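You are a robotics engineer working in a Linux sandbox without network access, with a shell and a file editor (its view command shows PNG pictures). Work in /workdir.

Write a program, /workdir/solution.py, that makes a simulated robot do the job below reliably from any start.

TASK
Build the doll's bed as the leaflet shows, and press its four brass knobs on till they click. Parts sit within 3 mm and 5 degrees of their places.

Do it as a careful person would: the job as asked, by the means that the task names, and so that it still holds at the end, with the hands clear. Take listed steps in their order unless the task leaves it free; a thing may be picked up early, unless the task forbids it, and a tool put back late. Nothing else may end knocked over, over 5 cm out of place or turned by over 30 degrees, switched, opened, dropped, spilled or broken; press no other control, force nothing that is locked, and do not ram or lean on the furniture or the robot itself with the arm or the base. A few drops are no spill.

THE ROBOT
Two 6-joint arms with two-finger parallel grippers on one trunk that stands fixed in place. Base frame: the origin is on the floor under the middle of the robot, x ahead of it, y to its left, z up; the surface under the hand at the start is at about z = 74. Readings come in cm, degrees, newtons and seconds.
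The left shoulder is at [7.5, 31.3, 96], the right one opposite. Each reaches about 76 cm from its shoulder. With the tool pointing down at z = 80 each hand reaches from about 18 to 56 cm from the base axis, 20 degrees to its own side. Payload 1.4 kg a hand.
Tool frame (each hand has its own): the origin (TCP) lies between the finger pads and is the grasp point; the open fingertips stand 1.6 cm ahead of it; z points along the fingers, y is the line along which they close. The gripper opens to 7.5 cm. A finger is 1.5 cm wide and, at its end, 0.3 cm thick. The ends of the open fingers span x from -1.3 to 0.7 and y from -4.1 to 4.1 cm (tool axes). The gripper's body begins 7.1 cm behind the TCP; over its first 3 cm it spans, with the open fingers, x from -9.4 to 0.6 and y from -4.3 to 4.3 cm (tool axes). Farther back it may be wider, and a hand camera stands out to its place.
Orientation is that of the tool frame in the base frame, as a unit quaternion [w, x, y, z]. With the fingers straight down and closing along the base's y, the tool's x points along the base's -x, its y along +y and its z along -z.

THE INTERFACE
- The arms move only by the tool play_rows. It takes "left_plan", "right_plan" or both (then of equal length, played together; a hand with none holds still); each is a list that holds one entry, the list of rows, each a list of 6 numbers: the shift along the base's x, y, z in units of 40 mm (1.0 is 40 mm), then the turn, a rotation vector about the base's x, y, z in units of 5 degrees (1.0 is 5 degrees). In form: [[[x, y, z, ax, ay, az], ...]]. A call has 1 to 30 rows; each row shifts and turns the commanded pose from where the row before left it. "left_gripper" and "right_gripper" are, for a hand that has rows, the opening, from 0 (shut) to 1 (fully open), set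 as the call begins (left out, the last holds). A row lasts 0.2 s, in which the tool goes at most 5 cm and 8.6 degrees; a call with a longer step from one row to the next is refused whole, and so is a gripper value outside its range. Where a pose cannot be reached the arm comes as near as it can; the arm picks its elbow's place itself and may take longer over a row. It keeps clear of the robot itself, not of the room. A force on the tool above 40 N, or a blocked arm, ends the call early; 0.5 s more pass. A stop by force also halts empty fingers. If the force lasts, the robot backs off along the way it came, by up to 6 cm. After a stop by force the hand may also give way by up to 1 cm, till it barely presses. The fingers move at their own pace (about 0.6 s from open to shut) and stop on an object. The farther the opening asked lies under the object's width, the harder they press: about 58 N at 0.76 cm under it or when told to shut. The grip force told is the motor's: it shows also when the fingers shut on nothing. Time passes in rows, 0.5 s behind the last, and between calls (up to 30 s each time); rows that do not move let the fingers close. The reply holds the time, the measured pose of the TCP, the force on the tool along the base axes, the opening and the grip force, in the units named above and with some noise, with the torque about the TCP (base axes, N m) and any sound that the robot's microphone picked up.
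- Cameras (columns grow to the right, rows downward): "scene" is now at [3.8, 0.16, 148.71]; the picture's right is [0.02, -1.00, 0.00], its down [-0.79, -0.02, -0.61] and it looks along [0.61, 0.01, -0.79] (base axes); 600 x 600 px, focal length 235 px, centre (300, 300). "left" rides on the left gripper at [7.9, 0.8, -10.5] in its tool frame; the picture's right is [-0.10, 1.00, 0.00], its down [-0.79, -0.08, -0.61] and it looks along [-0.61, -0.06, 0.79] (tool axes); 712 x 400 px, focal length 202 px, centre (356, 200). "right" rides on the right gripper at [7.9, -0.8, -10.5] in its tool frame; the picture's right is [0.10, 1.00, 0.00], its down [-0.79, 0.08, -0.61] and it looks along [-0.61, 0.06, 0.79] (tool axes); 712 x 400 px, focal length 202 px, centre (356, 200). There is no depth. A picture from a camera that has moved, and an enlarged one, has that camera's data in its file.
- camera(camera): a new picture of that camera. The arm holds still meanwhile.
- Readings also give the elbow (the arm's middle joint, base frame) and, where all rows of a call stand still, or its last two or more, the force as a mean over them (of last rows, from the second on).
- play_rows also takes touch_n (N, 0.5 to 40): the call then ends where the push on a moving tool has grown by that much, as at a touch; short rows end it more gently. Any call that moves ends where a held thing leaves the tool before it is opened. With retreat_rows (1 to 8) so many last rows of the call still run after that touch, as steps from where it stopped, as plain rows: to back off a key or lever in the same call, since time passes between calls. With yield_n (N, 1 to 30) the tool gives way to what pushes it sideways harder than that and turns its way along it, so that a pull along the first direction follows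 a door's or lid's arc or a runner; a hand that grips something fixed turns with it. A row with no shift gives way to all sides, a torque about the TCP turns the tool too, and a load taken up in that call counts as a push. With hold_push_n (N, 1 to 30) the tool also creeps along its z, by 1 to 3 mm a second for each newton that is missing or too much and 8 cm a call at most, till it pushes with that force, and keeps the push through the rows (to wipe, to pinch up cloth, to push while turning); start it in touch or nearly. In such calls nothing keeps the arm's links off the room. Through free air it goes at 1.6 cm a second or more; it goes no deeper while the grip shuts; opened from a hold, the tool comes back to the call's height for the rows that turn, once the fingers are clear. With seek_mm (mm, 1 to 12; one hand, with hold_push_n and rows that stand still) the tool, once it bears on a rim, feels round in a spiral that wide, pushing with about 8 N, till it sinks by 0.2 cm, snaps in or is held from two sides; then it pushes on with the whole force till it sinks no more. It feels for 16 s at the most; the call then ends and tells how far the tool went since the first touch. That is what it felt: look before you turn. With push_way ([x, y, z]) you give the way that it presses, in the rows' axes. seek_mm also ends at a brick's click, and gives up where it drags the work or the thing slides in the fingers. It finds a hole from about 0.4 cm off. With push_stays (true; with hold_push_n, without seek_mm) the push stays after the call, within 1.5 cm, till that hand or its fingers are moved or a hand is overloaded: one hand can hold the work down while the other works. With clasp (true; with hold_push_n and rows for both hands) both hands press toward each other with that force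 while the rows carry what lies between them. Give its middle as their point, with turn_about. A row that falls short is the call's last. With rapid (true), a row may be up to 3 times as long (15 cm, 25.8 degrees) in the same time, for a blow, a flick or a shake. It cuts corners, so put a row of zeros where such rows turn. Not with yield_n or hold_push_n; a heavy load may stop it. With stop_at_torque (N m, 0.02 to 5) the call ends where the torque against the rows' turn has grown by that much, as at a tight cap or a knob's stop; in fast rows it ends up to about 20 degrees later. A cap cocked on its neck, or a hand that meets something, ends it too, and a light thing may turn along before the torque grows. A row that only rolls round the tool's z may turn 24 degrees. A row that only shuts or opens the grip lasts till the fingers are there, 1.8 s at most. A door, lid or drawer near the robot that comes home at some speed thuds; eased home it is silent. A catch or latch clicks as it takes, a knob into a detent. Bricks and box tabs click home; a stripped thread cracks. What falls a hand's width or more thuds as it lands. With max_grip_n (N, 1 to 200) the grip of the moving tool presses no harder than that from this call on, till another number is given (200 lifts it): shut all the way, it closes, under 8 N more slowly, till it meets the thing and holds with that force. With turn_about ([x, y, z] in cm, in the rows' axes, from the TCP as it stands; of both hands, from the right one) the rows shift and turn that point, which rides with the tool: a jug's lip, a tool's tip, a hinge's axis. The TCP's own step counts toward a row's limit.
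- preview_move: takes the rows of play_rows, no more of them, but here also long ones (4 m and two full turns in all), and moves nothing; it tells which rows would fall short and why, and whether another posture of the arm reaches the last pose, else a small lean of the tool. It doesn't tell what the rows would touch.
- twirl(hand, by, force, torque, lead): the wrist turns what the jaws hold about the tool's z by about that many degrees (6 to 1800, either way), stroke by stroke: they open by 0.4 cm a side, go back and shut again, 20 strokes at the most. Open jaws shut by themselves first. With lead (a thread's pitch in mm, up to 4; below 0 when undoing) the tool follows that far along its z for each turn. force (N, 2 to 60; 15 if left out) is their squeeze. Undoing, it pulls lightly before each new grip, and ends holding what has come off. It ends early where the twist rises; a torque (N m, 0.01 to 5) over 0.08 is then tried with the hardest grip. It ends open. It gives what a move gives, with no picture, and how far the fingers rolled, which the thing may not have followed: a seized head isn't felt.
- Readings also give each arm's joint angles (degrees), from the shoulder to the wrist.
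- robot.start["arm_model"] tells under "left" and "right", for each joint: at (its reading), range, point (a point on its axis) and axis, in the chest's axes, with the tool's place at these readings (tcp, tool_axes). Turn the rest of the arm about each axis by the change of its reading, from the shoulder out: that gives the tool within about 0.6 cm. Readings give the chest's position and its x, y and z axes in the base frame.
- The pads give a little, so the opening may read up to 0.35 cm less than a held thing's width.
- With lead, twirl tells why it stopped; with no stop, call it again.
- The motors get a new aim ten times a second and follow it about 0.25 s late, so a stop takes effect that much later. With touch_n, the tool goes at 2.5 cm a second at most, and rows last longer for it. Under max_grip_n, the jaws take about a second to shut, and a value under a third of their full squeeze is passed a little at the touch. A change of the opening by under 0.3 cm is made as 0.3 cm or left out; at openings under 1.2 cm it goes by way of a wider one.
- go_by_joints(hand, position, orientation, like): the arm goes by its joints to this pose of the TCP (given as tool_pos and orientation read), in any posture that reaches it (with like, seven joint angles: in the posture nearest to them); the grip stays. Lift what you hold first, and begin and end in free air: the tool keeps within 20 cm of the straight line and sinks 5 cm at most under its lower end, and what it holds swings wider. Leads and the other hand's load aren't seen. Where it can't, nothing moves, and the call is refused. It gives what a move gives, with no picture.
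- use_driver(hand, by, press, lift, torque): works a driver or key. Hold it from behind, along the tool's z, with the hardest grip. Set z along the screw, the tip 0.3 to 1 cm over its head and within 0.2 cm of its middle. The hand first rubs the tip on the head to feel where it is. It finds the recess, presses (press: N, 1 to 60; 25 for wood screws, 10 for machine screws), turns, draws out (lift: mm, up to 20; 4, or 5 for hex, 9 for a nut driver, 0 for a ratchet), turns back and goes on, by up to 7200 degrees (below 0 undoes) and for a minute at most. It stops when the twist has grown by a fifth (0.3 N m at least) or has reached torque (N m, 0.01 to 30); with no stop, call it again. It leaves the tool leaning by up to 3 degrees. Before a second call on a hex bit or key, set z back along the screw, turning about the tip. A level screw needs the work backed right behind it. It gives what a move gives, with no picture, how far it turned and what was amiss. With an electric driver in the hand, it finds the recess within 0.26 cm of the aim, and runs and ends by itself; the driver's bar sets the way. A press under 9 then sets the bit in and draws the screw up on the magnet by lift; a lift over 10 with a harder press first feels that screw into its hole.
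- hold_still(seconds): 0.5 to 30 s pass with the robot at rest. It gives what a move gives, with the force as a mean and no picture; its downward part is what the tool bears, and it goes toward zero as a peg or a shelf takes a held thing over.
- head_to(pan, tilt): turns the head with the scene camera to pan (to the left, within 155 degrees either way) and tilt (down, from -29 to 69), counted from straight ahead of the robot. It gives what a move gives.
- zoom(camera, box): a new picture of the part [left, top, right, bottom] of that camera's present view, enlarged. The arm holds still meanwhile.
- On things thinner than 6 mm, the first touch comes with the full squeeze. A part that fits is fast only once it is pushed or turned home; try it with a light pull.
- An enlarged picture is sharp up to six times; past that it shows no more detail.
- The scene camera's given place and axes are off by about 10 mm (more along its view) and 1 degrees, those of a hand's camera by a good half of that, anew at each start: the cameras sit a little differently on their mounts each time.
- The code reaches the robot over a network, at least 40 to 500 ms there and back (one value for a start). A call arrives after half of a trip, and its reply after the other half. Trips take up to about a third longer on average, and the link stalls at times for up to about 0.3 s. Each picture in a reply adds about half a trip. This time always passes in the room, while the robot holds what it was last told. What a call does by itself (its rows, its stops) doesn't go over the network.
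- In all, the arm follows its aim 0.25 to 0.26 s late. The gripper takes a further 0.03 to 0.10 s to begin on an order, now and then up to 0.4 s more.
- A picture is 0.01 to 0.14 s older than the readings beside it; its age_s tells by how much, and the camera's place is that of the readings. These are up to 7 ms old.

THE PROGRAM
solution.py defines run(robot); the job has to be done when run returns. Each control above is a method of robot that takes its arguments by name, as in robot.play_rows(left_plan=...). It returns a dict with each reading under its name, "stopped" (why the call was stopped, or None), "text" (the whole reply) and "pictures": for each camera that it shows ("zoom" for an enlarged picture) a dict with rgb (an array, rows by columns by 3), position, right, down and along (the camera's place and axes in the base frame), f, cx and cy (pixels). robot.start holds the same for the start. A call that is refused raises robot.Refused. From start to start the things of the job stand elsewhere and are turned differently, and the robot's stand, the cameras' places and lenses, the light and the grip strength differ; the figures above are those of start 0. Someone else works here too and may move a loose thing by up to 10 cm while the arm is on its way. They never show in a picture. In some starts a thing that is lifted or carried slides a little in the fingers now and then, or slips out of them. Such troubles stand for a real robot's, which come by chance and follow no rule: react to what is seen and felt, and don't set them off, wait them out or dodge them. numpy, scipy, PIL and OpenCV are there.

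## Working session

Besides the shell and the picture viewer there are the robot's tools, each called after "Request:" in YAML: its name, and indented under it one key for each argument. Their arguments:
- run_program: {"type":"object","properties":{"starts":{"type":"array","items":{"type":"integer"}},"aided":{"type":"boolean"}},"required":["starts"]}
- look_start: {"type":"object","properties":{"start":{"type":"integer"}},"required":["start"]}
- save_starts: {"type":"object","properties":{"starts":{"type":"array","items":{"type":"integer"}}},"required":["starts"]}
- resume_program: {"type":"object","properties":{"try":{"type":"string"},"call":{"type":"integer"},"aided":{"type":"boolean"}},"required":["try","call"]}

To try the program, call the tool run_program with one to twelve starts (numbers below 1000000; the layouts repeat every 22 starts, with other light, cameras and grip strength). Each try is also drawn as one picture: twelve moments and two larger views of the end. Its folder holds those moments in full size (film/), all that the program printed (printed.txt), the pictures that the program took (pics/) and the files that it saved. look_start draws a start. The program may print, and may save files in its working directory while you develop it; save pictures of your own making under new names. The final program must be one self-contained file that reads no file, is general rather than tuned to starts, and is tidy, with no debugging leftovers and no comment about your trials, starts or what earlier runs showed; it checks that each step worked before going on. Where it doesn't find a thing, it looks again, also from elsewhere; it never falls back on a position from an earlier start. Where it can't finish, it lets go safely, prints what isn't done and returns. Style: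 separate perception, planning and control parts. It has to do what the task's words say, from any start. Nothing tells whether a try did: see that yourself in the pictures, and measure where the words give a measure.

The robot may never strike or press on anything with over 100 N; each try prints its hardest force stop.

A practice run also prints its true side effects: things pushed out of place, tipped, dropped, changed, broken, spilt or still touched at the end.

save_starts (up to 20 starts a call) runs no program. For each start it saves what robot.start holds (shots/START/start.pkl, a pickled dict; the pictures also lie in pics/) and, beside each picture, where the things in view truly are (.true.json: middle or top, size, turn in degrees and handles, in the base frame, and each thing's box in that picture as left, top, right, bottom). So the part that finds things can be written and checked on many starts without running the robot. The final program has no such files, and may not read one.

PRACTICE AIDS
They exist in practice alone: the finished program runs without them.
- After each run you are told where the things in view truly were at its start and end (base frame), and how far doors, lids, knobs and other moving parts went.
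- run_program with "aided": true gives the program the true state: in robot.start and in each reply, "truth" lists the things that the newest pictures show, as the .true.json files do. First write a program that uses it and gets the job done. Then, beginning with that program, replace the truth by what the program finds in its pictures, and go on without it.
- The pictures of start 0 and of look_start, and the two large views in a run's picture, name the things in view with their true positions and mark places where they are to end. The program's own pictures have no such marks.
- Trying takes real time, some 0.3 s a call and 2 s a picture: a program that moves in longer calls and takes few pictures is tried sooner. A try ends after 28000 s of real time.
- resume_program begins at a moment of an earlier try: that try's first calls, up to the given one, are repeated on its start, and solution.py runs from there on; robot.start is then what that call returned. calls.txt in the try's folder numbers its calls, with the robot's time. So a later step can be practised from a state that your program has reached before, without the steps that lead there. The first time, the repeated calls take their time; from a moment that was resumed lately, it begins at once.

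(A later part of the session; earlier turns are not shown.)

```bash
cd /workdir && cat src/i_hand.py
```

```text
# ======================================================================================
# Control: what a hand does with a part
# ======================================================================================

JOINT_SETS = np.array(list(itertools.product((False, True), repeat=6))[1:])


def best_nudge(rows, miss):
    """The step of the fewest and steadiest joints that takes away a miss (in tolerances)."""
    def trial(used):
        own, step = rows[:, used], np.zeros(6)
        step[used] = np.linalg.solve(own.T @ own + 0.15 * np.eye(used.sum()), own.T @ miss)
        left = miss - rows @ step
        scatter = np.sum((own * Drive.SCATTER[used]) ** 2)
        return left @ left + scatter + 0.15 * step @ step + 100 * max(0, np.abs(left).max() - 0.7), step

    return min(map(trial, JOINT_SETS), key=first)[1]


class Hand:
    GATE, BITES, DROP = 0.4, (0.45, 0.62), 0.3
    IN_GRIP = freedom((0.35, 0.06, 0.35), (0.8, 4, 0.8))
    BALL_IN_GRIP = freedom((0.25, 0.06, 0.25), 6)
    PUSHES, ROCKING = (15, 19, 22, 24.5, 27, 30), (0.6, 0.8)

    def __init__(self, world, planner, arm):
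        self.world, self.planner, self.arm, self.drive = world, planner, arm, arm.drive
        self.load, self.grasp, self.origin, self.taken_at = None, None, None, None

    # ---- moving -----------------------------------------------------------------------

    def _checked(self, stopped):
        """Takes in what a move did, and notices a lost part or a stop."""
        self.world.update()
        if self.load is not None and self.arm.opening < self.grasp.width - 0.45:
            part, self.load = self.load, None
            if part.slot is None:
                self.world.forget(part)
            else:
                part.set_loose(level_with_slot(part))
            raise Setback(f"the {part.kind} left the fingers")
        if stopped:
            raise Setback(f"the arm stopped: {stopped}")

    def _joints_for(self, pose):
        """The joint angles for a tool pose, or for one close by if the arm can't quite reach it."""
        calibration, linkage = self.arm.calibration, self.arm.linkage
        q = np.clip(calibration.solve(pose.p, pose.R, nearest=True), linkage.low + 0.5, linkage.high - 0.5)
        if calibration.pose(q).gap_to(pose)[0] > 0.8:
            raise Setback("a pose is out of reach")
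        return q

    def _reaches(self, pose):
        return self.arm.linkage.room(self.arm.calibration.solve(pose.p, pose.R)) > 0.5

    def travel(self, goal, opening=None):
        """Goes round everything to these joint angles."""
        widest = max(opening or 0, self.arm.opening)
        route = self.arm.linkage.room(goal) > 0.5 and self.planner.route(self.arm, goal, widest, self.load)
        if not route:
            raise Setback("no way is clear")
        self._checked(self.drive.travel(route, opening))

    def go_near(self, pose, opening=None):
        self.travel(self.planner.vantage(self.arm, pose, opening or self.arm.opening, self.load), opening)

    def glide(self, *poses, speed=1.1, opening=None):
        """Takes the tool along straight lines through these poses, by `speed` cm a row."""
        path = []
        for a, b in zip((self.arm.tool.pose, *poses), poses):
            shift, turn = a.gap_to(b)
            path += [self._joints_for(a.toward(b, share)) for share in eased(max(shift, turn / 4) / speed)]
        self._checked(self.drive.follow(path, opening))

    def rise(self, height):
        """Goes straight up, as far as the arm reaches."""
        tool = self.arm.tool.pose
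        within = list(filter(self._reaches, (tool.shifted(EZ * height * share) for share in (1, 0.8, 0.6, 0.4))))
        if within:
            self.glide(within[0])

    def rest(self):
        if np.abs(self.arm.q - rest_joints(self.arm)).max() > 5:
            self.travel(rest_joints(self.arm))

    def face(self, slot):
        """Turns the hand's camera on a joint from the side; returns whether it could."""
        q = self.planner.lookout(self.arm, slot)
        route = q is not None and self.planner.route(self.arm, q, FULL_OPENING)
        if route:
            self._checked(self.drive.travel(route, FULL_OPENING))
        return bool(route)

    def _motion(self, points):
        """How points that ride on the tool move for a degree of each joint."""
        J = self.arm.linkage.jacobian(self.arm.q + self.arm.calibration.error(self.arm.q))
        return J[:3].T + cross(J[3:].T[None], (points - self.arm.tool.pose.p)[:, None])

    def _miss(self, body, goal, keys, above=0.0):
        """How the joints move key points, and how far those are off, in tolerances.

        A body that is to wait `above` its goal has to be where the shoulder alone would take it there.
        """
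        points = body.pose(keys[:, :3])
        motion, miss = self._motion(points), goal(keys[:, :3]) - points
        if above:
            slant = motion[:, 1] / motion[:, 1, 2:] - EZ
            miss = miss - slant * miss[:, 2:] + EZ * above
            motion = motion - slant[:, None] * motion[..., 2:]
        rows = np.swapaxes(motion @ goal.R / keys[:, None, 3:], 1, 2).reshape(-1, 6)
        return rows, (miss @ goal.R / keys[:, 3:]).ravel()

    def error(self, body, goal, keys, above=0.0):
        return np.abs(self._miss(body, goal, keys, above)[1]).max()

    def steer(self, body, goal, keys, above=0.0, slack=1.0, tries=8):
        """Nudges the joints till a body is at its goal; returns how many nudges that took."""
        errors = []
        for count in range(tries):
            rows, miss = self._miss(body, goal, keys, above)
            errors.append(np.abs(miss).max() / slack)
            caught = count > 2 and min(errors[-3:]) > max(2.5, 0.8 * errors[-4])
            if caught or errors[-1] <= 1 + 0.04 * count:
                return count
            self._checked(self.drive.follow([self.arm.q + best_nudge(rows / slack, miss / slack)]))
        return tries

    def _drag(self, shift):
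        """Shifts the tool against friction: its aim runs on till it has followed."""
        q, start, way, lead = self.arm.q, self.arm.tool.pose, unit(shift), 0.0
        step = self._joints_for(start.shifted(way)) - q
        ready = np.select([step > 0.4, step < -0.4], list(q + self.drive.leads(q)), self.drive.idle(q))
        for _ in range(14):
            left = (start.p + shift - self.arm.tool.pose.p) @ way
            if left < 0.05:
                break
            lead += min(left, 0.2)
            self._checked(self.drive.play([ready + lead * step] * 2))
        self._checked(self.drive.play([self.drive.idle(self.arm.q)]))

    def _dip(self, body, level):
        """Takes a body's origin to a level by the shoulder alone, the steadiest way up or down."""
        sign = np.sign(level - body.pose.p[2])
        for count in range(4):
            way = level - body.pose.p[2]
            if way * sign < 0.12:
                break
            step = (way + sign * 0.2 * count) / self._motion(body.pose.p[None])[0, 1, 2]
            path = [self.arm.q + (0, step * share, 0, 0, 0, 0) for share in (0.5, 1)]
            self._checked(self.drive.follow(path, adapt=False))

    def _roomiest(self, poses, width, obstacles):
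        """The opening that leaves the fingers most room about a part of this width, and that room."""
        q = np.array([self.arm.calibration.solve(pose.p, pose.R) for pose in poses])
        openings = width + np.array([0.9, 1.2, 1.6, 2.1, 2.8])
        heights = np.array([self.planner.clearance(self.arm, q[0], opening, []) for opening in openings])
        openings = openings[~(heights < min(0.4, heights[0] - 0.03))]
        gaps = [min(np.nan_to_num(self.planner.clearance(self.arm, q, opening, obstacles, floor=False)).min(),
                    (opening - width) / 2) for opening in openings]
        return openings[np.argmax(gaps)], max(gaps)

    # ---- taking -----------------------------------------------------------------------

    def _approach(self, part, pick, span, lift):
        """Comes down till the open fingers stand about a part; returns False if they have no room or reach."""
        poses = [pick.shifted(EZ * lift * share) for share in (0, 0.3, 0.6)]
        if not all(map(self._reaches, poses)):
            return False
        board = [self.world.board] * bool(part.corners()[:, 2].min() < self.world.BOARD_LEVEL - 0.5)
        opening, room = self._roomiest(poses, span, self.planner.obstacles(part) + board)
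        if room < 0.05:
            return False
        stages = [min(lift, 3.2), 1.4] if room < 0.7 else []
        self.glide(pick.shifted(EZ * (lift - 0.6)), pick.shifted(EZ * (stages + [0])[0]), opening=opening)
        for height, below in zip(stages, stages[1:] + [0]):
            self.steer(self.arm.tool, pick.shifted(EZ * height), FINGER_KEYS, slack=1.2, tries=3)
            self.glide(pick.shifted(EZ * below), speed=0.6)
        self.steer(self.arm.tool, pick, FINGER_KEYS, tries=6)
        if self.error(self.arm.tool, pick, FINGER_KEYS) > 2.5:
            self.rise(lift)
            raise Setback(f"something keeps the fingers from the {part.kind}")
        if board and self.arm.tool.pose.p[2] > pick.p[2] + 0.15:
            self._dip(self.arm.tool, self.arm.tool.pose.p[2] + 0.2)
        return True

    def _close_on(self, part, grasp, pick):
        self._checked(self.drive.grip(0))
        if not (1 if grasp.rough else grasp.width - 0.4) < self.arm.opening < grasp.width + 0.35:
            self._checked(self.drive.grip(grasp.span + 1.2))
            self.rise(self.planner.LIFT)
            raise Setback(f"the fingers didn't get the {part.kind}")
        off = self.arm.tool.pose.twist_to(pick).reshape(2, 3) @ self.arm.tool.pose.R
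        part.parent, part.local = self.arm.tool, Pose(off[0] * (1, 0, 1), rot_vec(off[1] * EY)) @ grasp.local.inv
        part.doubt = self.BALL_IN_GRIP if part.kind == "knob" else self.IN_GRIP
        self.load, self.origin = part, part.pose if grasp.rough else pick @ grasp.local.inv
        self.grasp, self.taken_at = Grasp(grasp.local, min(grasp.width, self.arm.opening + 0.05), 0), self.arm.tool.pose

    def take(self, carry):
        """Picks a part up; returns False if a close look finds it lying otherwise than planned for."""
        part, grasp, lift = carry.part, carry.grasp, self.planner.LIFT
        expected = part.pose
        self.go_near(carry.pick.shifted(EZ * lift), grasp.span + 2)
        if not self.world.inspect(part, self.arm):
            raise Setback(f"the {part.kind} isn't where it was")
        found = nearest_twin(part.kind, part.pose, expected)
        shift, turn = expected.gap_to(found)
        pick = found @ expected.inv @ carry.pick
        if shift > 2 or turn > 15 or not self._approach(part, pick, grasp.span, lift):
            return False
        self._close_on(part, grasp, pick)
        self.rise(lift)
        if part.kind in BARS:
            self._check_grip(self.world.fit([self.world.hand_view(self.arm)], {part: part.doubt}))
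        return True

    def _check_grip(self, fit):
        if self.load.kind in BARS and self.world.slippage(self.load, fit) > 1.8:
            raise Setback(f"the {self.load.kind} is held too far from where it should be")

    def _stand_over(self, carry, opening):
        """Looks at a part of the bed from just above; returns the tool's pose for working on it."""
        part, expected = carry.part, carry.part.pose
        self.go_near(carry.pick.shifted(EZ * self.planner.LOW_LIFT), opening)
        if self.world.study(self.arm, part.corners()).quality(part) < self.world.POOR + 0.2 * (part.kind == "knob"):
            if part.kind == "knob":
                self.world.forget(part)
            raise Setback(f"the {part.kind} isn't where it was put")
        if part.kind == "knob":
            return carry.pick.shifted(part.pose.p - expected.p)
        return nearest_twin(part.kind, part.pose, expected) @ expected.inv @ carry.pick

    def _reach_for(self, carry):
        """Brings the open fingers about a part of the bed; returns the tool's pose for it."""
        pick = self._stand_over(carry, carry.grasp.width + 2.4)
        if not self._approach(carry.part, pick, carry.grasp.width, self.planner.LOW_LIFT):
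            raise Setback(f"the fingers can't get about the {carry.part.kind}")
        self.steer(self.arm.tool, pick, FINGER_KEYS, slack=0.6, tries=4)
        return pick

    # ---- putting ----------------------------------------------------------------------

    def _tool_for(self, pose, height=0.0):
        return nearest_twin(self.load.kind, pose, self.load.pose).shifted(EZ * height) @ self.load.local.inv

    def bring(self, pose, height):
        """Carries the held part to some height over a pose."""
        tool = pose.shifted(EZ * height) @ self.load.local.inv
        shift, turn = self.arm.tool.pose.gap_to(tool)
        if norm((tool.p - self.arm.tool.pose.p)[:2]) < 1.5 and turn < 10:
            self.glide(tool)
        else:
            self.go_near(tool)

    def let_go(self, settled, height):
        """Opens the fingers and draws them up; the part is expected to come to rest at a pose."""
        part, tool = self.load, self.arm.tool.pose
        poses = [tool.shifted(EZ * height * share) for share in (0, 0.3, 0.6)]
        opening, _ = self._roomiest(poses, self.grasp.width, self.planner.obstacles(part))
        self.load = None
        part.set_loose(settled, 2.5)
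        self._checked(self.drive.grip(opening))
        if abs(tool.R[2, 1]) > 0.4:  # the lower finger would take the part up again
            self.glide(tool.shifted(-1.6 * tool.R[:, 2]))
        self.rise(height)

    def set_down(self, carry):
        part, lift = self.load, self.planner.LIFT
        self.bring(carry.release, lift)
        self.world.look(self.arm, {part: part.doubt})
        goal = self._tool_for(carry.release)
        self.glide(goal.shifted(EZ * (lift - 1)), goal)
        self.steer(self.arm.tool, goal, FINGER_KEYS * (1, 1, 1, 2, 3, 1), tries=3)
        self.let_go(carry.settled, lift)

    def _study(self, slot):
        """Looks closely at the held part and its joint."""
        part = self.load
        if part.family == "panel":
            part.local = flat_on_pads(part.local)
        focus = np.vstack([joint_points(part.kind, pose) for pose in (slot.gate, part.pose)])
        for leeway in (1, 3):
            fit = self.world.study(self.arm, focus, {part: part.doubt * leeway})
            if min(fit.quality(body) for body in [part] + [s.part for s in slot.supports]) > self.world.POOR:
                self._check_grip(fit)
                return
        raise Setback(f"the {part.kind} or its joint isn't where it should show")

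    def _gate(self, slot):
        return nearest_twin(slot.kind, slot.gate, self.load.pose)

    def _line_up(self, slot):
        """Brings the held part to wait just over its gate; returns whether a look finds it about there."""
        part, keys, errors = self.load, JOINT_KEYS[slot.kind], [np.inf]
        lift, above = (EZ * self.DROP, 0) if part.family == "end" else (0, self.GATE)
        for count in range(6):
            if self.steer(part, self._gate(slot).shifted(lift), keys, above):
                self._study(slot)
            errors.append(self.error(part, self._gate(slot).shifted(lift), keys, above))
            if errors[-1] < 1.4 + 0.15 * count or errors[-1] > 0.8 * errors[-2] > 2.8:
                break
        return errors[-1] < 3.5

    def _enter(self, slot):
        """Lowers the held part a little way through its gate; returns whether it went in."""
        part = self.load
        for bite in self.BITES:
            self._dip(part, slot.gate.p[2] - bite)
            self._study(slot)
            gate = self._gate(slot)
            off = (joint_points(part.kind, part.pose) - joint_points(part.kind, gate)) @ gate.R
            if off[:, 2].max() < -0.22 and np.abs(off[:, :2]).max() < 0.45:
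                return True
            if off[:, 2].max() > -0.08:
                break
        self._dip(part, gate.p[2] + self.GATE)
        self._study(slot)
        return False

    def _insert(self, slot):
        """Takes the held part from over its slot into its joint; returns whether it went."""
        part, clear = self.load, slot.top - slot.entry + 0.9
        self.drive.refresh()
        self._study(slot)
        self.glide(self._tool_for(slot.gate, clear + 1.0), self._tool_for(slot.gate, clear + 0.1))
        self._study(slot)
        self.steer(part, self._gate(slot), JOINT_KEYS[slot.kind], clear, slack=2.2, tries=4)
        for _ in range(4):
            if not self._line_up(slot):
                return False
            if part.family == "end" or self._enter(slot):
                return True
        return False

    def _back_out(self, slot):
        """Lifts the held part clear of its joint; if the bed comes along, puts both back."""
        part, low = self.load, self.arm.tool.pose
        height = part.pose.p[2] - slot.pose.p[2]
        self.rise(max(slot.hover - height, 0.5))
        fit = self.world.study(self.arm, joint_points(part.kind, slot.gate), {part: part.doubt * 2})
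        if height < slot.entry and any(fit.quality(support.part) < self.world.POOR for support in slot.supports):
            self.glide(low)
            self.let_go(part.pose, self.planner.LIFT)
            raise Setback(f"the {part.kind} stuck in its joint")

    def seat(self, slot):
        """Puts the held part in its slot and lets go, or else lifts it clear; returns which."""
        part, inside = self.load, False
        try:
            inside = self._insert(slot)
        finally:
            if self.load is not None and not inside:
                self._back_out(slot)
        if inside:
            height = part.pose.p[2] - slot.pose.p[2]
            if part.family == "panel":
                for level in np.linspace(height, 0.6, int(height / 3) + 2)[1:]:
                    self.glide(self._tool_for(slot.pose, level), speed=0.6)
            self.let_go(nearest_twin(part.kind, slot.pose, part.pose), self.planner.LIFT - 1.5 * (part.kind == "knob"))
        return inside

    # ---- working on the bed -----------------------------------------------------------

    def shunt(self, carry, slot):
        """Shifts a rail on the ends' bars till it drops, or presses it down if it rides on nothing.

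        The fingers stand off-centre about a tooth and close by steps; the rail falls away from under them.
        """
        rail, tool, axis = carry.part, self.arm.tool, np.argmax(np.abs(carry.pick.R[:, 1] @ slot.pose.R))
        pick = self._stand_over(carry, carry.grasp.width + (2.6 if axis else 1.8))
        hitch = slot.hitch(rail.pose, [axis])
        pick = pick.shifted(slot.shunt(rail.pose, hitch)) if hitch else pick
        self.glide(pick.shifted(EZ * 2.2), pick.shifted(EZ * 1.1))
        self.steer(tool, pick, FINGER_KEYS, above=0.9, slack=0.7, tries=5)
        if hitch:
            self._dip(tool, pick.p[2])
            for room in (1.4, 1.0, 0.6, 0.2, 0.7):
                self._checked(self.drive.grip(carry.grasp.width + room))
        else:
            self._dip(tool, pick.p[2] - 0.3 - (rail.pose.p - slot.pose.p)[2])
        self.rise(self.planner.LIFT)

    def square(self, carry, slot):
        """Shifts the end in a slot sideways into line: lifts it there, or drags it by its panel."""
        part, end, before = carry.part, slot.part, carry.part.pose
        self._close_on(part, carry.grasp, self._reach_for(carry))
        part.place(nearest_twin(part.kind, part.pose, before), self.arm.tool)
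        try:
            for _ in range(5):
                self._study(part.slot)
                if abs(skew(slot)) < 0.06:
                    break
                if part is end:
                    self.steer(end, slot.pose.shifted(EZ * self.DROP), JOINT_KEYS[end.kind], tries=4)
                else:
                    play = end.pose.inv(part.pose.p)[0]
                    self._drag(-skew(slot) * slot.pose.R[:, 0])
                    end.local = end.local @ Pose(EX * (end.pose.inv(part.pose.p)[0] - play))
        finally:
            if self.load is not None:
                self.let_go(level_with_slot(part), self.planner.LIFT)

    def press(self, carry, earlier):
        """Takes a knob that stands on its peg from above and bears down on it till it clicks."""
        self._reach_for(carry)
        self._checked(self.drive.grip(0))
        held = self.arm.opening
        if abs(held - carry.grasp.width) < 0.4:
            self.drive.bear_down(self.PUSHES, self.ROCKING[earlier % 2] * rot(EZ, 137 * earlier) @ EX)
        self._checked(self.drive.grip(carry.grasp.width + 2))
        self.rise(self.planner.LOW_LIFT + 1)
        if held < 1:
            self.world.forget(carry.part)
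            raise Setback("the knob isn't on its peg")
```

```bash
cd /workdir && cat src/j_job.py
```

```text
# ======================================================================================
# The job
# ======================================================================================

class Job:
    SETBACKS, TRIES, PRESSES = 7, 24, 7
    SKEW = 0.22
    CLOSER_SKEW = {"short panel": 0.1, None: 0.15}  # while the short end can still be lifted, and at the end

    def __init__(self, robot):
        link = Link(robot)
        self.world = World(link, [Drive(link, side) for side in ("left", "right")])
        self.planner = Planner(self.world)
        self.hands = {arm: Hand(self.world, self.planner, arm) for arm in self.world.arms}
        self.clearings, self.presses, self.squarings = (collections.Counter() for _ in range(3))
        self.clicked, self.resited = set(), False

    @property
    def stage(self):
        return sum(slot.part is not None for slot in self.planner.slots)

    def rest(self, but=None):
        for arm, hand in self.hands.items():
            if arm is not but:
                hand.rest()

    def hand(self, arm):
        """One arm's hand, with the other arm out of its way."""
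        self.rest(but=arm)
        return self.hands[arm]

    def prepare(self):
        """Finds the board and the parts, and how the arms and their cameras truly stand."""
        world = self.world
        for arm in world.arms:
            arm.drive.anchor(arm.q - (0, 8, 0, 0, 0, 0))
            arm.drive.travel([rest_joints(arm)], FULL_OPENING)
        if not world.first_survey():
            raise Setback("the board isn't in sight")
        for arm in world.arms:
            side = np.sign(arm.linkage.base[1])
            for k, (x, y, z, yaw) in enumerate(((40, side * 10, 102, -side * 30),
                                                (42, np.clip(world.board.pose.p[1], -8, 8) + side * 28, 97, 0))):
                self.hand(arm).travel(arm.calibration.solve(np.array([x, y, z]), leaning(10, yaw)))
                picture = world.link.picture(arm.side)
                if k == 0:
                    arm.fit_camera([world.start_pictures[arm.side], picture])
                view = View(picture, arm.camera)
                world.fit([view])
                world.find_missing(view)
        self.planner.choose_site()

    def search(self, kind):
        """Looks for a missing part with each hand from above."""
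        world = self.world
        for arm, y, x in itertools.product(world.arms, (30, 8, 52), (40, 28)):
            q = arm.calibration.solve(np.array([x, y * np.sign(arm.linkage.base[1]), 103]), leaning(5))
            if world.missing(kind) and arm.linkage.room(q) > 3 and self.planner.route(arm, q, arm.opening):
                self.hand(arm).travel(q)
                world.find_missing(world.look(arm), every_way=True)

    def put_away(self, hand):
        """Puts what a hand holds on the felt, or a panel back in its holder."""
        part = hand.load
        if part is not None and part.family == "panel":
            slot = holder_slot(part.kind, hand.origin)
            hand.bring(slot.pose, slot.hover)
            if not hand.seat(slot):
                raise Setback(f"the {part.kind} doesn't go back in its holder")
        elif part is not None:
            hand.set_down(self.planner.put_aside(part, hand.arm, hand.origin, hand.taken_at))

    def take_stock(self):
        """After a setback: empties the hands, draws them back and checks where everything is."""
        for arm, hand in self.hands.items():
            if hand.load is not None:
                self.put_away(self.hand(arm))
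        self.rest()
        self.world.survey()
        ends, rails = self.planner.slots[:2], self.planner.slots[2:4]
        if not any(slot.part or self.riders(slot) for slot in rails):
            for slot, leeway in zip(ends, ((3.0, 6), (1.0, 4))):
                if slot.part and np.any(np.greater(slot.gap_to(slot.part.pose), leeway)):
                    slot.vacate()

    def check(self, part, slot, arm):
        """Looks whether a part that was let go sits in its slot; if it seems not to, again from the side."""
        expected = part.pose
        if not (self.world.confirm(part, slot, arm) or slot.guides(part.pose)):
            seen = part.pose
            self.hands[arm].face(slot)
            part.place(expected)
            if not (self.world.confirm(part, slot, arm) or slot.guides(part.pose)):
                part.place(seen)
                raise Setback(f"the {slot.name} isn't in its place")

    def move(self, carry, slot):
        """Takes a part to a free place, or to its slot while the other hand's camera watches.

        Returns False if the move has to be planned anew.
        """
        hand = self.hand(carry.arm)
        if not hand.take(carry):
            return False
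        if carry.settled is not None:
            hand.set_down(carry)
            return True
        hand.bring(carry.release, slot.hover)
        for arm, other in self.hands.items():
            if other is not hand and slot.kind != "tall end" and other.face(slot):
                self.world.look(arm)
        if any(support.part is None for support in slot.supports):
            raise Setback(f"what bears the {slot.name} has moved")
        if not any(hand.seat(slot) for _ in range(3)):
            raise Setback(f"the {slot.name} doesn't go in")
        self.check(carry.part, slot, carry.arm)
        return True

    def make_room(self, parts):
        """Moves one of these parts out of the bed's way; returns whether it tried to."""
        for part in parts:
            slot = self.planner.last_slot(part.kind)
            carry = self.clearings[part] < 6 and self.planner.next_carry([part], slot, for_long=True)
            if carry:
                self.clearings[part] += 1
                self.clearings[part] += 2 * self.move(carry, slot)
                return True
        return False

    def fill(self, slot):
        """Makes one move toward filling a slot; until the frame stands, parts in its way go first."""
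        planner, loose = self.planner, self.world.loose
        blocking = list(filter(planner.in_the_way, loose())) if slot in planner.slots[:4] else []
        urgent = [part for part in blocking if part.kind == slot.kind]
        carry = planner.next_carry(urgent, slot) or planner.next_carry(loose(slot.kind), slot)
        blocking = [part for part in blocking if not (carry and part is carry.part)]
        if self.make_room(blocking):
            return
        if blocking and self.stage == 0 and not self.resited:
            self.resited = True
            planner.choose_site()
            return
        if carry is None and self.make_room(planner.hindrances(slot)):
            return
        if carry is None:
            for part in loose(slot.kind):
                if part.corners()[:, 2].min() < self.world.BOARD_LEVEL + 1:
                    self.world.forget(part)
            self.search(slot.kind)
            raise Setback(f"no {slot.kind} was within reach")
        self.move(carry, slot)

    def riders(self, slot):
        return [part for part in self.world.loose(slot.kind) if slot.guides(part.pose)]

    def shunt(self, slot):
        """Works the rail that lies in the ends' notches toward its seat."""
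        carry = self.planner.straddle(self.riders(slot)[0], slot)
        if carry is None:
            raise Setback(f"the {slot.name} can't be reached")
        self.hand(carry.arm).shunt(carry, slot)
        self.check(carry.part, slot, carry.arm)

    def square(self, slot):
        """Brings the short end back in line with the tall one."""
        panel = [other for other in self.planner.slots if other.kind == "short panel" and other.part]
        held = (panel + [slot])[0]
        carry = self.planner.handle(held.part)
        self.squarings[self.stage] += 1
        if carry is None:
            raise Setback(f"the {held.name} can't be reached")
        try:
            self.hand(carry.arm).square(carry, slot)
        finally:
            if held.part is not None and held.part.parent is None:
                self.check(carry.part, held, carry.arm)

    def press(self, slot):
        knob, clicks = slot.part, self.world.link.clicks
        carry = self.planner.handle(knob)
        if carry is None:
            raise Setback(f"the {slot.name} can't be reached from above")
        try:
            self.hand(carry.arm).press(carry, self.presses[knob])
        finally:
            if self.world.link.clicks > clicks:
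                self.clicked.add(knob)
        self.presses[knob] += 1
        self.world.study(carry.arm, knob.corners())

    def unclicked(self):
        """The slots whose knob stands on its peg, but hasn't been heard to snap on."""
        return [slot for slot in self.planner.slots
                if slot.kind == "knob" and slot.part and slot.part not in self.clicked]

    def next_step(self):
        """The first thing that the bed still needs, as a method and a slot; or None."""
        slots = self.planner.slots
        empty = [slot for slot in slots if slot.part is None]
        for slot in self.unclicked():
            if self.presses[slot.part] < self.PRESSES:
                return self.press, slot
        if empty and self.riders(empty[0]):
            return self.shunt, empty[0]
        closer = self.CLOSER_SKEW.get(empty[0].kind if empty else None, self.SKEW)
        if slots[0].part and slots[1].part and abs(skew(slots[1])) > (
                closer if self.squarings[self.stage] < 2 else self.SKEW):
            return self.square, slots[1]
        return (self.fill, empty[0]) if empty else None

    def build(self):
        """Builds the bed in the leaflet's order, till it is done or a step has failed too often."""
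        self.prepare()
        setbacks, tries, unsure = collections.Counter(), collections.Counter(), False
        while unsure or self.next_step():
            stage = self.stage
            tries[stage] += 1
            if setbacks[stage] > self.SETBACKS or tries[stage] > self.TRIES:
                return
            try:
                if unsure:
                    self.take_stock()
                else:
                    step, slot = self.next_step()
                    step(slot)
                unsure = False
            except Setback as setback:
                print(f"Setback: {setback}.")
                setbacks[stage] += 1
                unsure = True

    def undone(self):
        """What the bed still lacks, in words."""
        slots = self.planner.slots
        if not slots:
            return ["nothing is built"]
        lacks = [f"the {slot.name} isn't in" for slot in slots if slot.part is None]
        lacks += [f"the {slot.name} hasn't clicked" for slot in self.unclicked()]
        askew = slots[0].part and slots[1].part and abs(skew(slots[1])) > 0.3
        return lacks + ["the bed is askew"] * bool(askew)

    def withdraw(self):
        """Leaves the hands empty and clear of the bed, as far as that can be done."""
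        for hand in self.hands.values():
            try:
                self.put_away(hand)
                hand.rest()
            except Setback as setback:
                print(f"Setback: {setback}.")


def run(robot):
    job = Job(robot)
    try:
        job.build()
    except Setback as setback:
        print(f"Setback: {setback}.")
    job.withdraw()
    lacks = job.undone()
    print("Not done: " + "; ".join(lacks) + "." if lacks else "The bed is built and all four knobs have clicked.")
```

```bash
cd /workdir && sed -n 700,800p runs/027_start72/log.txt | cut -c1-260
```

```text
 608  955.3    steer [ 0.3  1.2 -5.9  0.   1.1 -0.1  0.5  1.4 -4.9]
 609  956.7     mv l 1 d [ 0.    1.44  0.    0.   -0.34  0.39] e [ 0.11 -0.86  0.04 -0.08  0.22 -0.19]
 610  958.0     mv l 1 d [0.   0.84 0.   0.   0.   0.18] e [ 0.07 -0.43  0.09  0.01  0.02  0.11]
 611  959.4     mv l 1 d [ 0.    0.38  0.    0.    0.19 -0.23] e [ 0.08  0.17  0.01 -0.02 -0.07  0.24]
 611  959.4    steered 3 [-0.5 -0.8  0.6 -0.  -0.2  0.  -0.4 -1.   0.6]
 615  959.4     FIT#110 v4 q0.86 | bed 0.04,0.1 | slat 0.01,0.2 q0.94/282 (40.78,2.14,82.05 y0.4 t0.7) | tool 0.12,0.1 | tool 0.02,0.0 | T(40.67,15.76,74.90 y0.1 t0.0) S[ 0.1  -0.07] 0.0  1.9s
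 615  959.4    study off [ 0.07 -0.09  0.28  0.07 -0.07  0.28] T[41.4, 1.9, 82.9] y-180.0 t1 d[ 0.62 -0.23  0.1 ] T[35.5, 1.9, 80.9] y90.0 t0 d[ 0.61 -0.27  0.07] T[47.2, 2.0, 80.9] y-90.0 t0 d[ 0.67 -0.27  0.09]
 616  964.3      mv l 2 d [0.   0.99 0.   0.   0.   0.  ] e [-0.08 -0.29 -0.01  0.01  0.   -0.01]
 617  965.9      mv l 2 d [0.   0.57 0.   0.   0.   0.  ] e [ 0.01 -0.18 -0.   -0.01 -0.01 -0.  ]
 617  965.9     dip -0.06
 621  965.9      FIT#111 v4 q0.86 | bed 0.05,0.1 | slat 0.04,0.1 q0.93/268 (40.62,2.27,81.26 y0.4 t1.4) | tool 0.06,0.1 | tool 0.01,0.0 | T(40.65,15.74,74.90 y0.1 t0.0) S[ 0.09 -0.07] -0.0  1.9s
 621  965.9     study off [-0.06  0.06 -0.57 -0.05  0.07 -0.44] T[41.3, 2.0, 82.2] y-179.0 t2 d[ 0.67 -0.25  0.19] T[35.5, 1.9, 80.9] y90.0 t0 d[ 0.64 -0.26  0.08] T[47.2, 2.0, 80.9] y-90.0 t0 d[ 0.69 -0.26  0.09]
 621  965.9    ENTER True
 621  965.9    room 4.06 1.05
 622  970.4    grip 4.06 -> 4.00
 623  972.5    mv l 5 d [-0.03 -2.9  -6.83  9.71 -0.14 -0.  ] e [ 0.01 -0.11  0.45  0.1  -0.15  0.04]
 627  972.5     FIT#112 v4 q0.85 | bed 0.04,0.1 | slat 0.05,0.5 q0.96/275 (40.62,2.27,81.20 y0.5 t0.4) | tool 0.04,0.1 | tool 0.02,0.0 | T(40.64,15.75,74.90 y0.2 t0.0) S[ 0.07 -0.06] -0.1  2.1s
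 627  972.5    CONFIRM True slat 3 (40.62,2.27,81.20 y0.5 t0.4) slot (40.70,2.22,81.17 y0.4 t0.0) T[41.3, 2.0, 82.0] y-179.0 t0 d[ 0.68 -0.26  0.05]
 627  972.5  ---- fill tall panel
 627  972.5   MOVE tall panel (47.76,-30.65,75.50 y-0.6 t0.0) -> tall panel (40.64,15.75,82.35 y0.2 t0.0) right cost 2.3 rough False lean 62
 628  981.3    mv l 17 d [ 44.14 -72.36   9.61  19.81   8.7   42.77] e [-0.95 -0.07 -0.09  0.27 -0.65 -0.7 ]
 629  982.3    anchor l [-0.16 -0.22 -0.    0.04 -0.05 -0.1 ]
 630  987.4    mv r 17 d [  0.6  -22.62  52.05 -95.46  52.67  41.39] e [0.01 0.69 0.19 0.73 0.28 0.19]
 631  987.4     FIT#113 v1 q0.76 | tool 0.21,0.7  0.1s
 631  987.4    inspect True tall panel (47.66,-30.84,75.50 y-0.0 t0.0) moved 0.21,1 T[48.5, -31.0, 81.0] y-90.0 t0 d[ 0.84 -0.16 -0.05]
 631  987.4    room 3.40 1.40
 632  990.3    mv r 6 d [ -0.75  11.27   3.86 -16.2   -1.04  -0.96] e [-0.1   0.42 -0.03  0.17 -0.18 -0.12]
 632  990.3    steer [-1.7  0.1 -0.3 -0.4  0.1 -0.  -1.6  0.1 -0.3]
 633  991.7     mv r 1 d [ 0.   -0.48  0.    0.    0.    0.24] e [ 0.08 -0.01  0.03 -0.08  0.    0.15]
 633  991.7    steered 1 [ 0.1 -0.4  0.1  0.  -0.1  0.   0.  -0.4  0.1]
 634  993.0    grip 0.00 -> 0.52
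 635  995.2    mv r 5 d [ -0.01 -11.91  -4.38  16.2    0.11  -0.02] e [-0.03 -0.38  0.33  0.38  0.23  0.  ]
 636 1001.0    mv r 21 d [  68.02   42.48 -101.3    82.48   54.94   46.95] e [ 0.09  1.52 -2.46  1.86 -0.2   0.3 ]
 636 1001.0    lookout [ 47.07 -10.7  117.36  62.52  40.84  28.72]
 637 1004.9    mv l 13 d [ 43.23  24.6   32.48 -12.79  41.57  29.52] e [ 0.1  -0.25 -0.08 -0.11 -0.34 -0.22]
 638 1004.9    FIT#114 v1 q0.47 | tool 0.49,0.9 POOR ['short end(41.29,-11.08,74.90 y0.5 t0.0)q0.34/189', 'rail(46.93,2.50,79.33 y90.7 t0.0)q0.34/52', 'slat(41.01,12.05,81.18 y0.5 t0.0)q0.33/37', 'slat(41.19,-2.35,81.18 y0.5 t0.0)q0.24/34'] 0.1s
 642 1004.9     FIT#115 v4 q0.55 | bed 0.21,0.6 | tall panel 0.26,0.6 q0.57/304 (40.64,14.61,95.13 y0.8 t0.7) | tool 0.10,0.0 | tool 0.38,0.6 | T(40.67,16.10,74.90 y1.5 t0.0) S[-0.18  0.01] -0.9 POOR ['short end(41.19,-10.89,74.90 y0.6 t0.0)q0.35/238', 'rail(4
 642 1004.9    study off [-0.06 -1.58  3.63 -0.06 -1.38  3.7 ] T[41.0, 14.4, 100.7] y-90.0 t1 d[ 0.34 -0.27  0.02] T[41.3, 15.5, 83.5] y-90.0 t0 d[ 0.63 -0.6  -0.03]
 643 1009.9    mv r 4 d [ 0.56  0.68  5.37 -6.9  -0.16 -0.26] e [ 0.08  0.66  0.14  0.38 -0.42 -0.14]
 647 1009.9     FIT#116 v4 q0.55 | bed 0.15,0.0 | tall panel 0.12,1.0 q0.63/410 (40.18,15.80,91.87 y0.9 t1.0) | tool 0.08,0.1 | tool 0.29,0.2 | T(40.59,16.20,74.90 y1.3 t0.0) S[-0.2   0.35] -1.3 POOR ['short end(40.98,-10.44,74.90 y-0.0 t0.0)q0.35/268'] 1.1s
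 647 1009.9    study off [-0.41 -0.44  0.38 -0.41 -0.34  0.44] T[41.0, 15.8, 97.1] y-89.0 t1 d[ 0.8  -0.1  -0.32] T[41.2, 15.5, 83.5] y-90.0 t0 d[ 0.61 -0.7  -0.03]
 647 1009.9    steer [ 4.3 11.6  2.9  0.   0.6  0.1  4.3  9.4  2.6]
 648 1014.0     mv r 1 d [ 0.    0.    0.   -1.7   0.33 -1.02] e [-0.01 -0.    0.7  -0.3  -0.21  0.12]
 649 1015.4     mv r 1 d [ 0.   -0.56  0.    0.    0.    0.12] e [-0.04  0.16  0.31  0.01 -0.02  0.  ]
 650 1016.8     mv r 1 d [ 0.   -0.39  0.    0.   -0.11  0.38] e [ 0.    0.37  0.37  0.01 -0.12 -0.2 ]
 651 1018.1     mv r 1 d [-0.71 -0.95  0.    0.   -1.46  0.68] e [ 0.08  0.58  0.12 -0.12  0.37 -0.08]
 651 1018.1    steered 4 [ 0.2  2.8  3.4 -0.   0.4  0.1  0.2  1.   2.5]
 651 1018.1    steer [ 0.2  2.8  0.6 -0.   0.4  0.   0.2  1.  -0.2]
 652 1019.5     mv r 1 d [ 0.    0.    0.   -0.34  0.   -0.36] e [0.04 0.06 0.01 0.28 0.02 0.25]
 653 1020.8     mv r 1 d [ 0.   -0.11  0.    0.   -0.13  0.06] e [ 0.05 -0.18  0.1  -0.   -0.47  0.03]
 654 1022.2     mv r 1 d [-0.24  0.03  0.    0.    0.    0.  ] e [ 0.05 -0.04  0.08 -0.03 -0.01 -0.07]
 654 1022.2    steered 3 [ 1.  -0.2  0.7 -0.   0.3  0.   1.1  0.2 -0.7]
 658 1022.2     FIT#117 v4 q0.57 | bed 0.11,0.9 | tall panel 0.11,0.8 q0.55/419 (40.47,16.37,91.83 y1.5 t1.1) | tool 0.18,0.6 | tool 0.13,0.2 | T(40.48,16.08,74.90 y2.7 t0.0) S[-0.66  0.68] -1.4 POOR ['short end(41.04,-10.24,74.90 y1.2 t0.0)q0.36/290', 'slat(4
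 658 1022.2    study off [0.01 0.13 0.27 0.01 0.44 0.48] T[41.3, 16.1, 97.2] y-88.0 t2 d[ 0.75 -0.19 -0.18] T[41.2, 15.5, 83.5] y-90.0 t0 d[ 0.72 -0.58 -0.03]
 658 1022.2    steer [  0.   -2.8   0.7  -0.   -0.6   0.    0.1 -10.2  -0.4]
 659 1026.3     mv r 1 d [ 0.   -0.08  0.    0.   -0.22 -1.62] e [ 0.08  0.01  0.33 -0.47  0.25  0.18]
 660 1027.6     mv r 1 d [ 0.   -0.08  0.    0.    0.   -0.47] e [-0.06 -0.74  1.29 -0.21 -0.   -0.2 ]
 661 1029.0     mv r 1 d [ 0.    0.12  0.   -0.94  0.    0.08] e [ 0.04  0.09  0.    0.14  0.04 -0.  ]
 662 1030.4     mv r 1 d [ 0.   -0.14  0.    0.   -0.16  0.  ] e [-0.09 -0.62  1.1  -0.31 -0.09 -0.  ]
 663 1031.8     mv r 1 d [ 0.    0.    0.   -0.63  0.    0.  ] e [ 0.01 -0.01 -0.   -0.06 -0.01 -0.02]
 663 1031.8    steered 5 [-0.5 -0.6 -0.2 -0.  -0.2 -0.  -0.4 -0.8 -0.7]
 667 1031.8     FIT#118 v4 q0.64 | bed 0.09,0.0 | tall panel 0.92,0.9 q0.80/413 (41.19,16.10,91.18 y2.6 t0.7) | tool 0.06,0.1 | tool 0.08,0.1 | T(40.49,16.10,74.90 y2.5 t0.0) S[-0.6   0.67] -1.0 POOR ['short end(41.05,-10.24,74.90 y1.5 t0.0)q0.39/288'] 1.2s
 667 1031.8    study off [ 0.7  -0.02 -0.27  0.7  -0.04 -0.29] T[41.3, 15.9, 97.2] y-87.0 t1 d[ 0.11 -0.26  0.47] T[41.2, 15.5, 83.5] y-90.0 t0 d[ 0.71 -0.6  -0.03]
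 667 1031.8    steer [-7.1 -0.   3.7 -0.1 -0.2  0.1 -7.2  0.4  3.8]
 668 1036.0     mv r 1 d [ 0.52 -1.02  0.    1.42  0.    1.25] e [-0.   -0.14  0.97 -0.61  0.06 -0.22]
 669 1037.3     mv r 1 d [ 0.   -0.39  0.    0.   -0.14  0.46] e [-0.07  0.2   0.22 -0.01 -0.22  0.04]
 670 1038.7     mv r 1 d [-0.03 -0.39  0.    0.    0.    0.23] e [-0.02  0.14  0.42 -0.08  0.05 -0.13]
 671 1040.0     mv r 1 d [ 0.   -0.31  0.   -0.41  0.    0.  ] e [ 0.   -0.64  0.75 -0.35  0.03  0.02]
 672 1041.4     mv r 1 d [-0.36  0.    0.    0.   -0.93  0.22] e [-0.04  0.02  0.03 -0.08  0.01  0.18]
 673 1042.8     mv r 1 d [ 0.    0.    0.    0.   -0.08 -0.24] e [ 0.03 -0.03  0.11  0.05 -0.51 -0.09]
 674 1044.1     mv r 1 d [ 0.   -0.06  0.    0.    0.51  0.28] e [-0.04  0.09  0.   -0.03 -0.2   0.05]
 675 1045.5     mv r 1 d [ 0.   -0.12  0.    0.    0.   -0.25] e [ 0.    0.11 -0.    0.01 -0.    0.03]
 675 1045.5    steered 8 [ 0.6 -0.7  1.2 -0.   0.7  0.   0.7  0.1 -0.1]
 679 1045.5     FIT#119 v4 q0.64 | bed 0.15,0.1 | tall panel 0.25,1.3 q0.81/421 (40.26,16.24,91.76 y2.7 t3.2) | tool 0.04,0.0 | tool 0.07,0.1 | T(40.49,16.08,74.90 y2.7 t0.0) S[-0.75  0.81] -1.7 POOR ['short end(40.98,-10.12,74.90 y1.0 t0.0)q0.35/254'] 1.3s
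 679 1045.5    study off [-0.23  0.17  0.04 -0.23  0.17  0.55] T[40.6, 15.8, 97.8] y-87.0 t3 d[ 0.15 -0.2   0.5 ] T[41.2, 15.5, 83.5] y-90.0 t0 d[ 0.71 -0.58 -0.03]
 679 1045.5    steer [ 2.4 -4.2  2.  -0.   0.8  0.   2.5 -3.2 -0.9]
 680 1049.6     mv r 1 d [ 0.61  0.4   0.   -0.8   1.93 -1.27] e [-0.07 -0.05  0.02  0.39 -0.34  0.1 ]
 681 1050.9     mv r 1 d [ 0.    0.    0.   -0.37  0.19  0.  ] e [-0.12 -0.04  0.06 -0.45 -0.12 -0.  ]
 682 1052.3     mv r 1 d [ 0.55  0.31  0.    0.    1.1  -0.65] e [-0.13 -0.2   0.01  0.11 -0.33 -0.35]
 683 1053.7     mv r 1 d [0.  0.  0.  0.  0.  0.5] e [-0.04 -0.06  0.01 -0.02  0.03 -0.12]
 684 1055.0     mv r 1 d [0.   0.18 0.   0.   0.   0.23] e [-0.16 -0.16  0.39 -0.05 -0.1  -0.22]
 685 1056.4     mv r 1 d [ 0.   -0.19  0.    0.   -0.37  0.52] e [-0.01  0.16  0.   -0.04 -0.23 -0.01]
 686 1057.8     mv r 1 d [ 0.   -0.15  0.    0.    0.24  0.  ] e [ 0.11 -0.26  0.62 -0.06 -0.04  0.02]
 687 1059.2     mv r 1 d [ 0.    0.    0.   -0.44  0.28  0.  ] e [ 0.09 -0.02  0.08 -0.16  0.13  0.07]
 687 1059.2    steered 8 [ 0.4 -1.4 -0.2  0.   0.3 -0.   0.4 -2.3 -0.1]
 691 1059.2     FIT#120 v4 q0.65 | bed 0.18,0.2 | tall panel 0.15,1.0 q0.85/422 (40.63,15.99,91.70 y2.3 t1.3) | tool 0.02,0.1 | tool 0.20,0.3 | T(40.52,16.10,74.90 y2.6 t0.0) S[-0.91  1.21] -1.7  1.3s
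 691 1059.2    study off [ 0.1  -0.15  0.25  0.1  -0.07  0.23] T[40.7, 15.6, 97.8] y-88.0 t1 d[ 0.08 -0.27  0.55] T[41.2, 15.5, 83.5] y-90.0 t0 d[ 0.68 -0.6  -0.03]
 692 1063.5    mv r 2 d [ 0.    1.12 -6.34  5.25  0.   -0.06] e [ 0.    0.14  0.45 -0.13 -0.   -0.05]
 696 1063.5    FIT#121 v4 q0.65 | bed 0.13,0.5 | tall panel 0.41,0.3 q0.85/412 (40.56,15.90,93.54 y2.3 t0.7) | tool 0.07,0.1 | tool 0.17,0.4 | T(40.59,16.09,74.90 y2.0 t0.0) S[-0.87  1.58] -2.1  1.2s
 697 1067.0    anchor r [-0.02 -0.06  0.01 -0.02  0.02  0.02]
 701 1067.0     FIT#122 v4 q0.70 | bed 0.25,0.2 | tall panel 0.18,0.7 q0.88/405 (40.64,15.88,93.66 y2.3 t0.6) | tool 0.06,0.6 | tool 0.09,0.1 | T(40.54,16.02,74.90 y2.2 t0.0) S[-0.82  1.59] -2.0  1.2s
 701 1067.0    study off [ 0.09 -0.13  2.17  0.09 -0.16  2.22] T[40.7, 15.6, 99.5] y-88.0 t1 d[ 0.04 -0.23  0.29] T[41.2, 15.5, 83.5] y-90.0 t0 d[ 0.66 -0.52 -0.03]
 702 1071.2    mv r 2 d [ 0.36  0.38  2.17 -2.02  0.63  0.16] e [ 0.03 -0.03 -0.12  0.79 -0.04  0.16]
 706 1071.2     FIT#123 v4 q0.70 | bed 0.29,0.3 | tall panel 0.14,1.0 q0.86/418 (40.40,15.78,92.37 y2.1 t0.8) | tool 0.03,0.2 | tool 0.05,0.1 | T(40.67,16.07,74.90 y1.7 t0.0) S[-0.51  1.48] -1.1 POOR ['short panel(50.31,-28.71,75.50 y11.9 t0.0)q0.39/149'] 1.3s
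 706 1071.2    study off [-0.28 -0.22  0.81 -0.28 -0.35  1.01] T[40.4, 15.7, 98.2] y-88.0 t1 d[-0.07 -0.09  0.28] T[41.2, 15.5, 83.5] y-90.0 t0 d[ 0.53 -0.57 -0.03]
 706 1071.2    steer [ 3.   6.8  0.5  0.   0.5 -0.   3.1 10.4 -0.6]
 707 1075.2     mv r 1 d [ 0.    0.29  0.   -0.92  0.45  0.43] e [0.01 0.52 0.03 0.25 0.06 0.11]
 708 1076.6     mv r 1 d [ 0.   -0.56  0.    0.    0.    0.48] e [ 0.01  0.    0.01 -0.   -0.02 -0.19]
 708 1076.6    steered 2 [ 0.7  1.4  0.3 -0.   0.1  0.   0.8  0.2 -0.1]
 708 1076.6    steer [ 0.7  1.4 -2.5 -0.   0.1 -0.1  0.8  0.2 -2.9]
 709 1078.0     mv r 1 d [-0.27  0.37  0.    0.   -0.64  0.  ] e [ 0.07 -0.32  0.07 -0.04 -0.28 -0.06]
```

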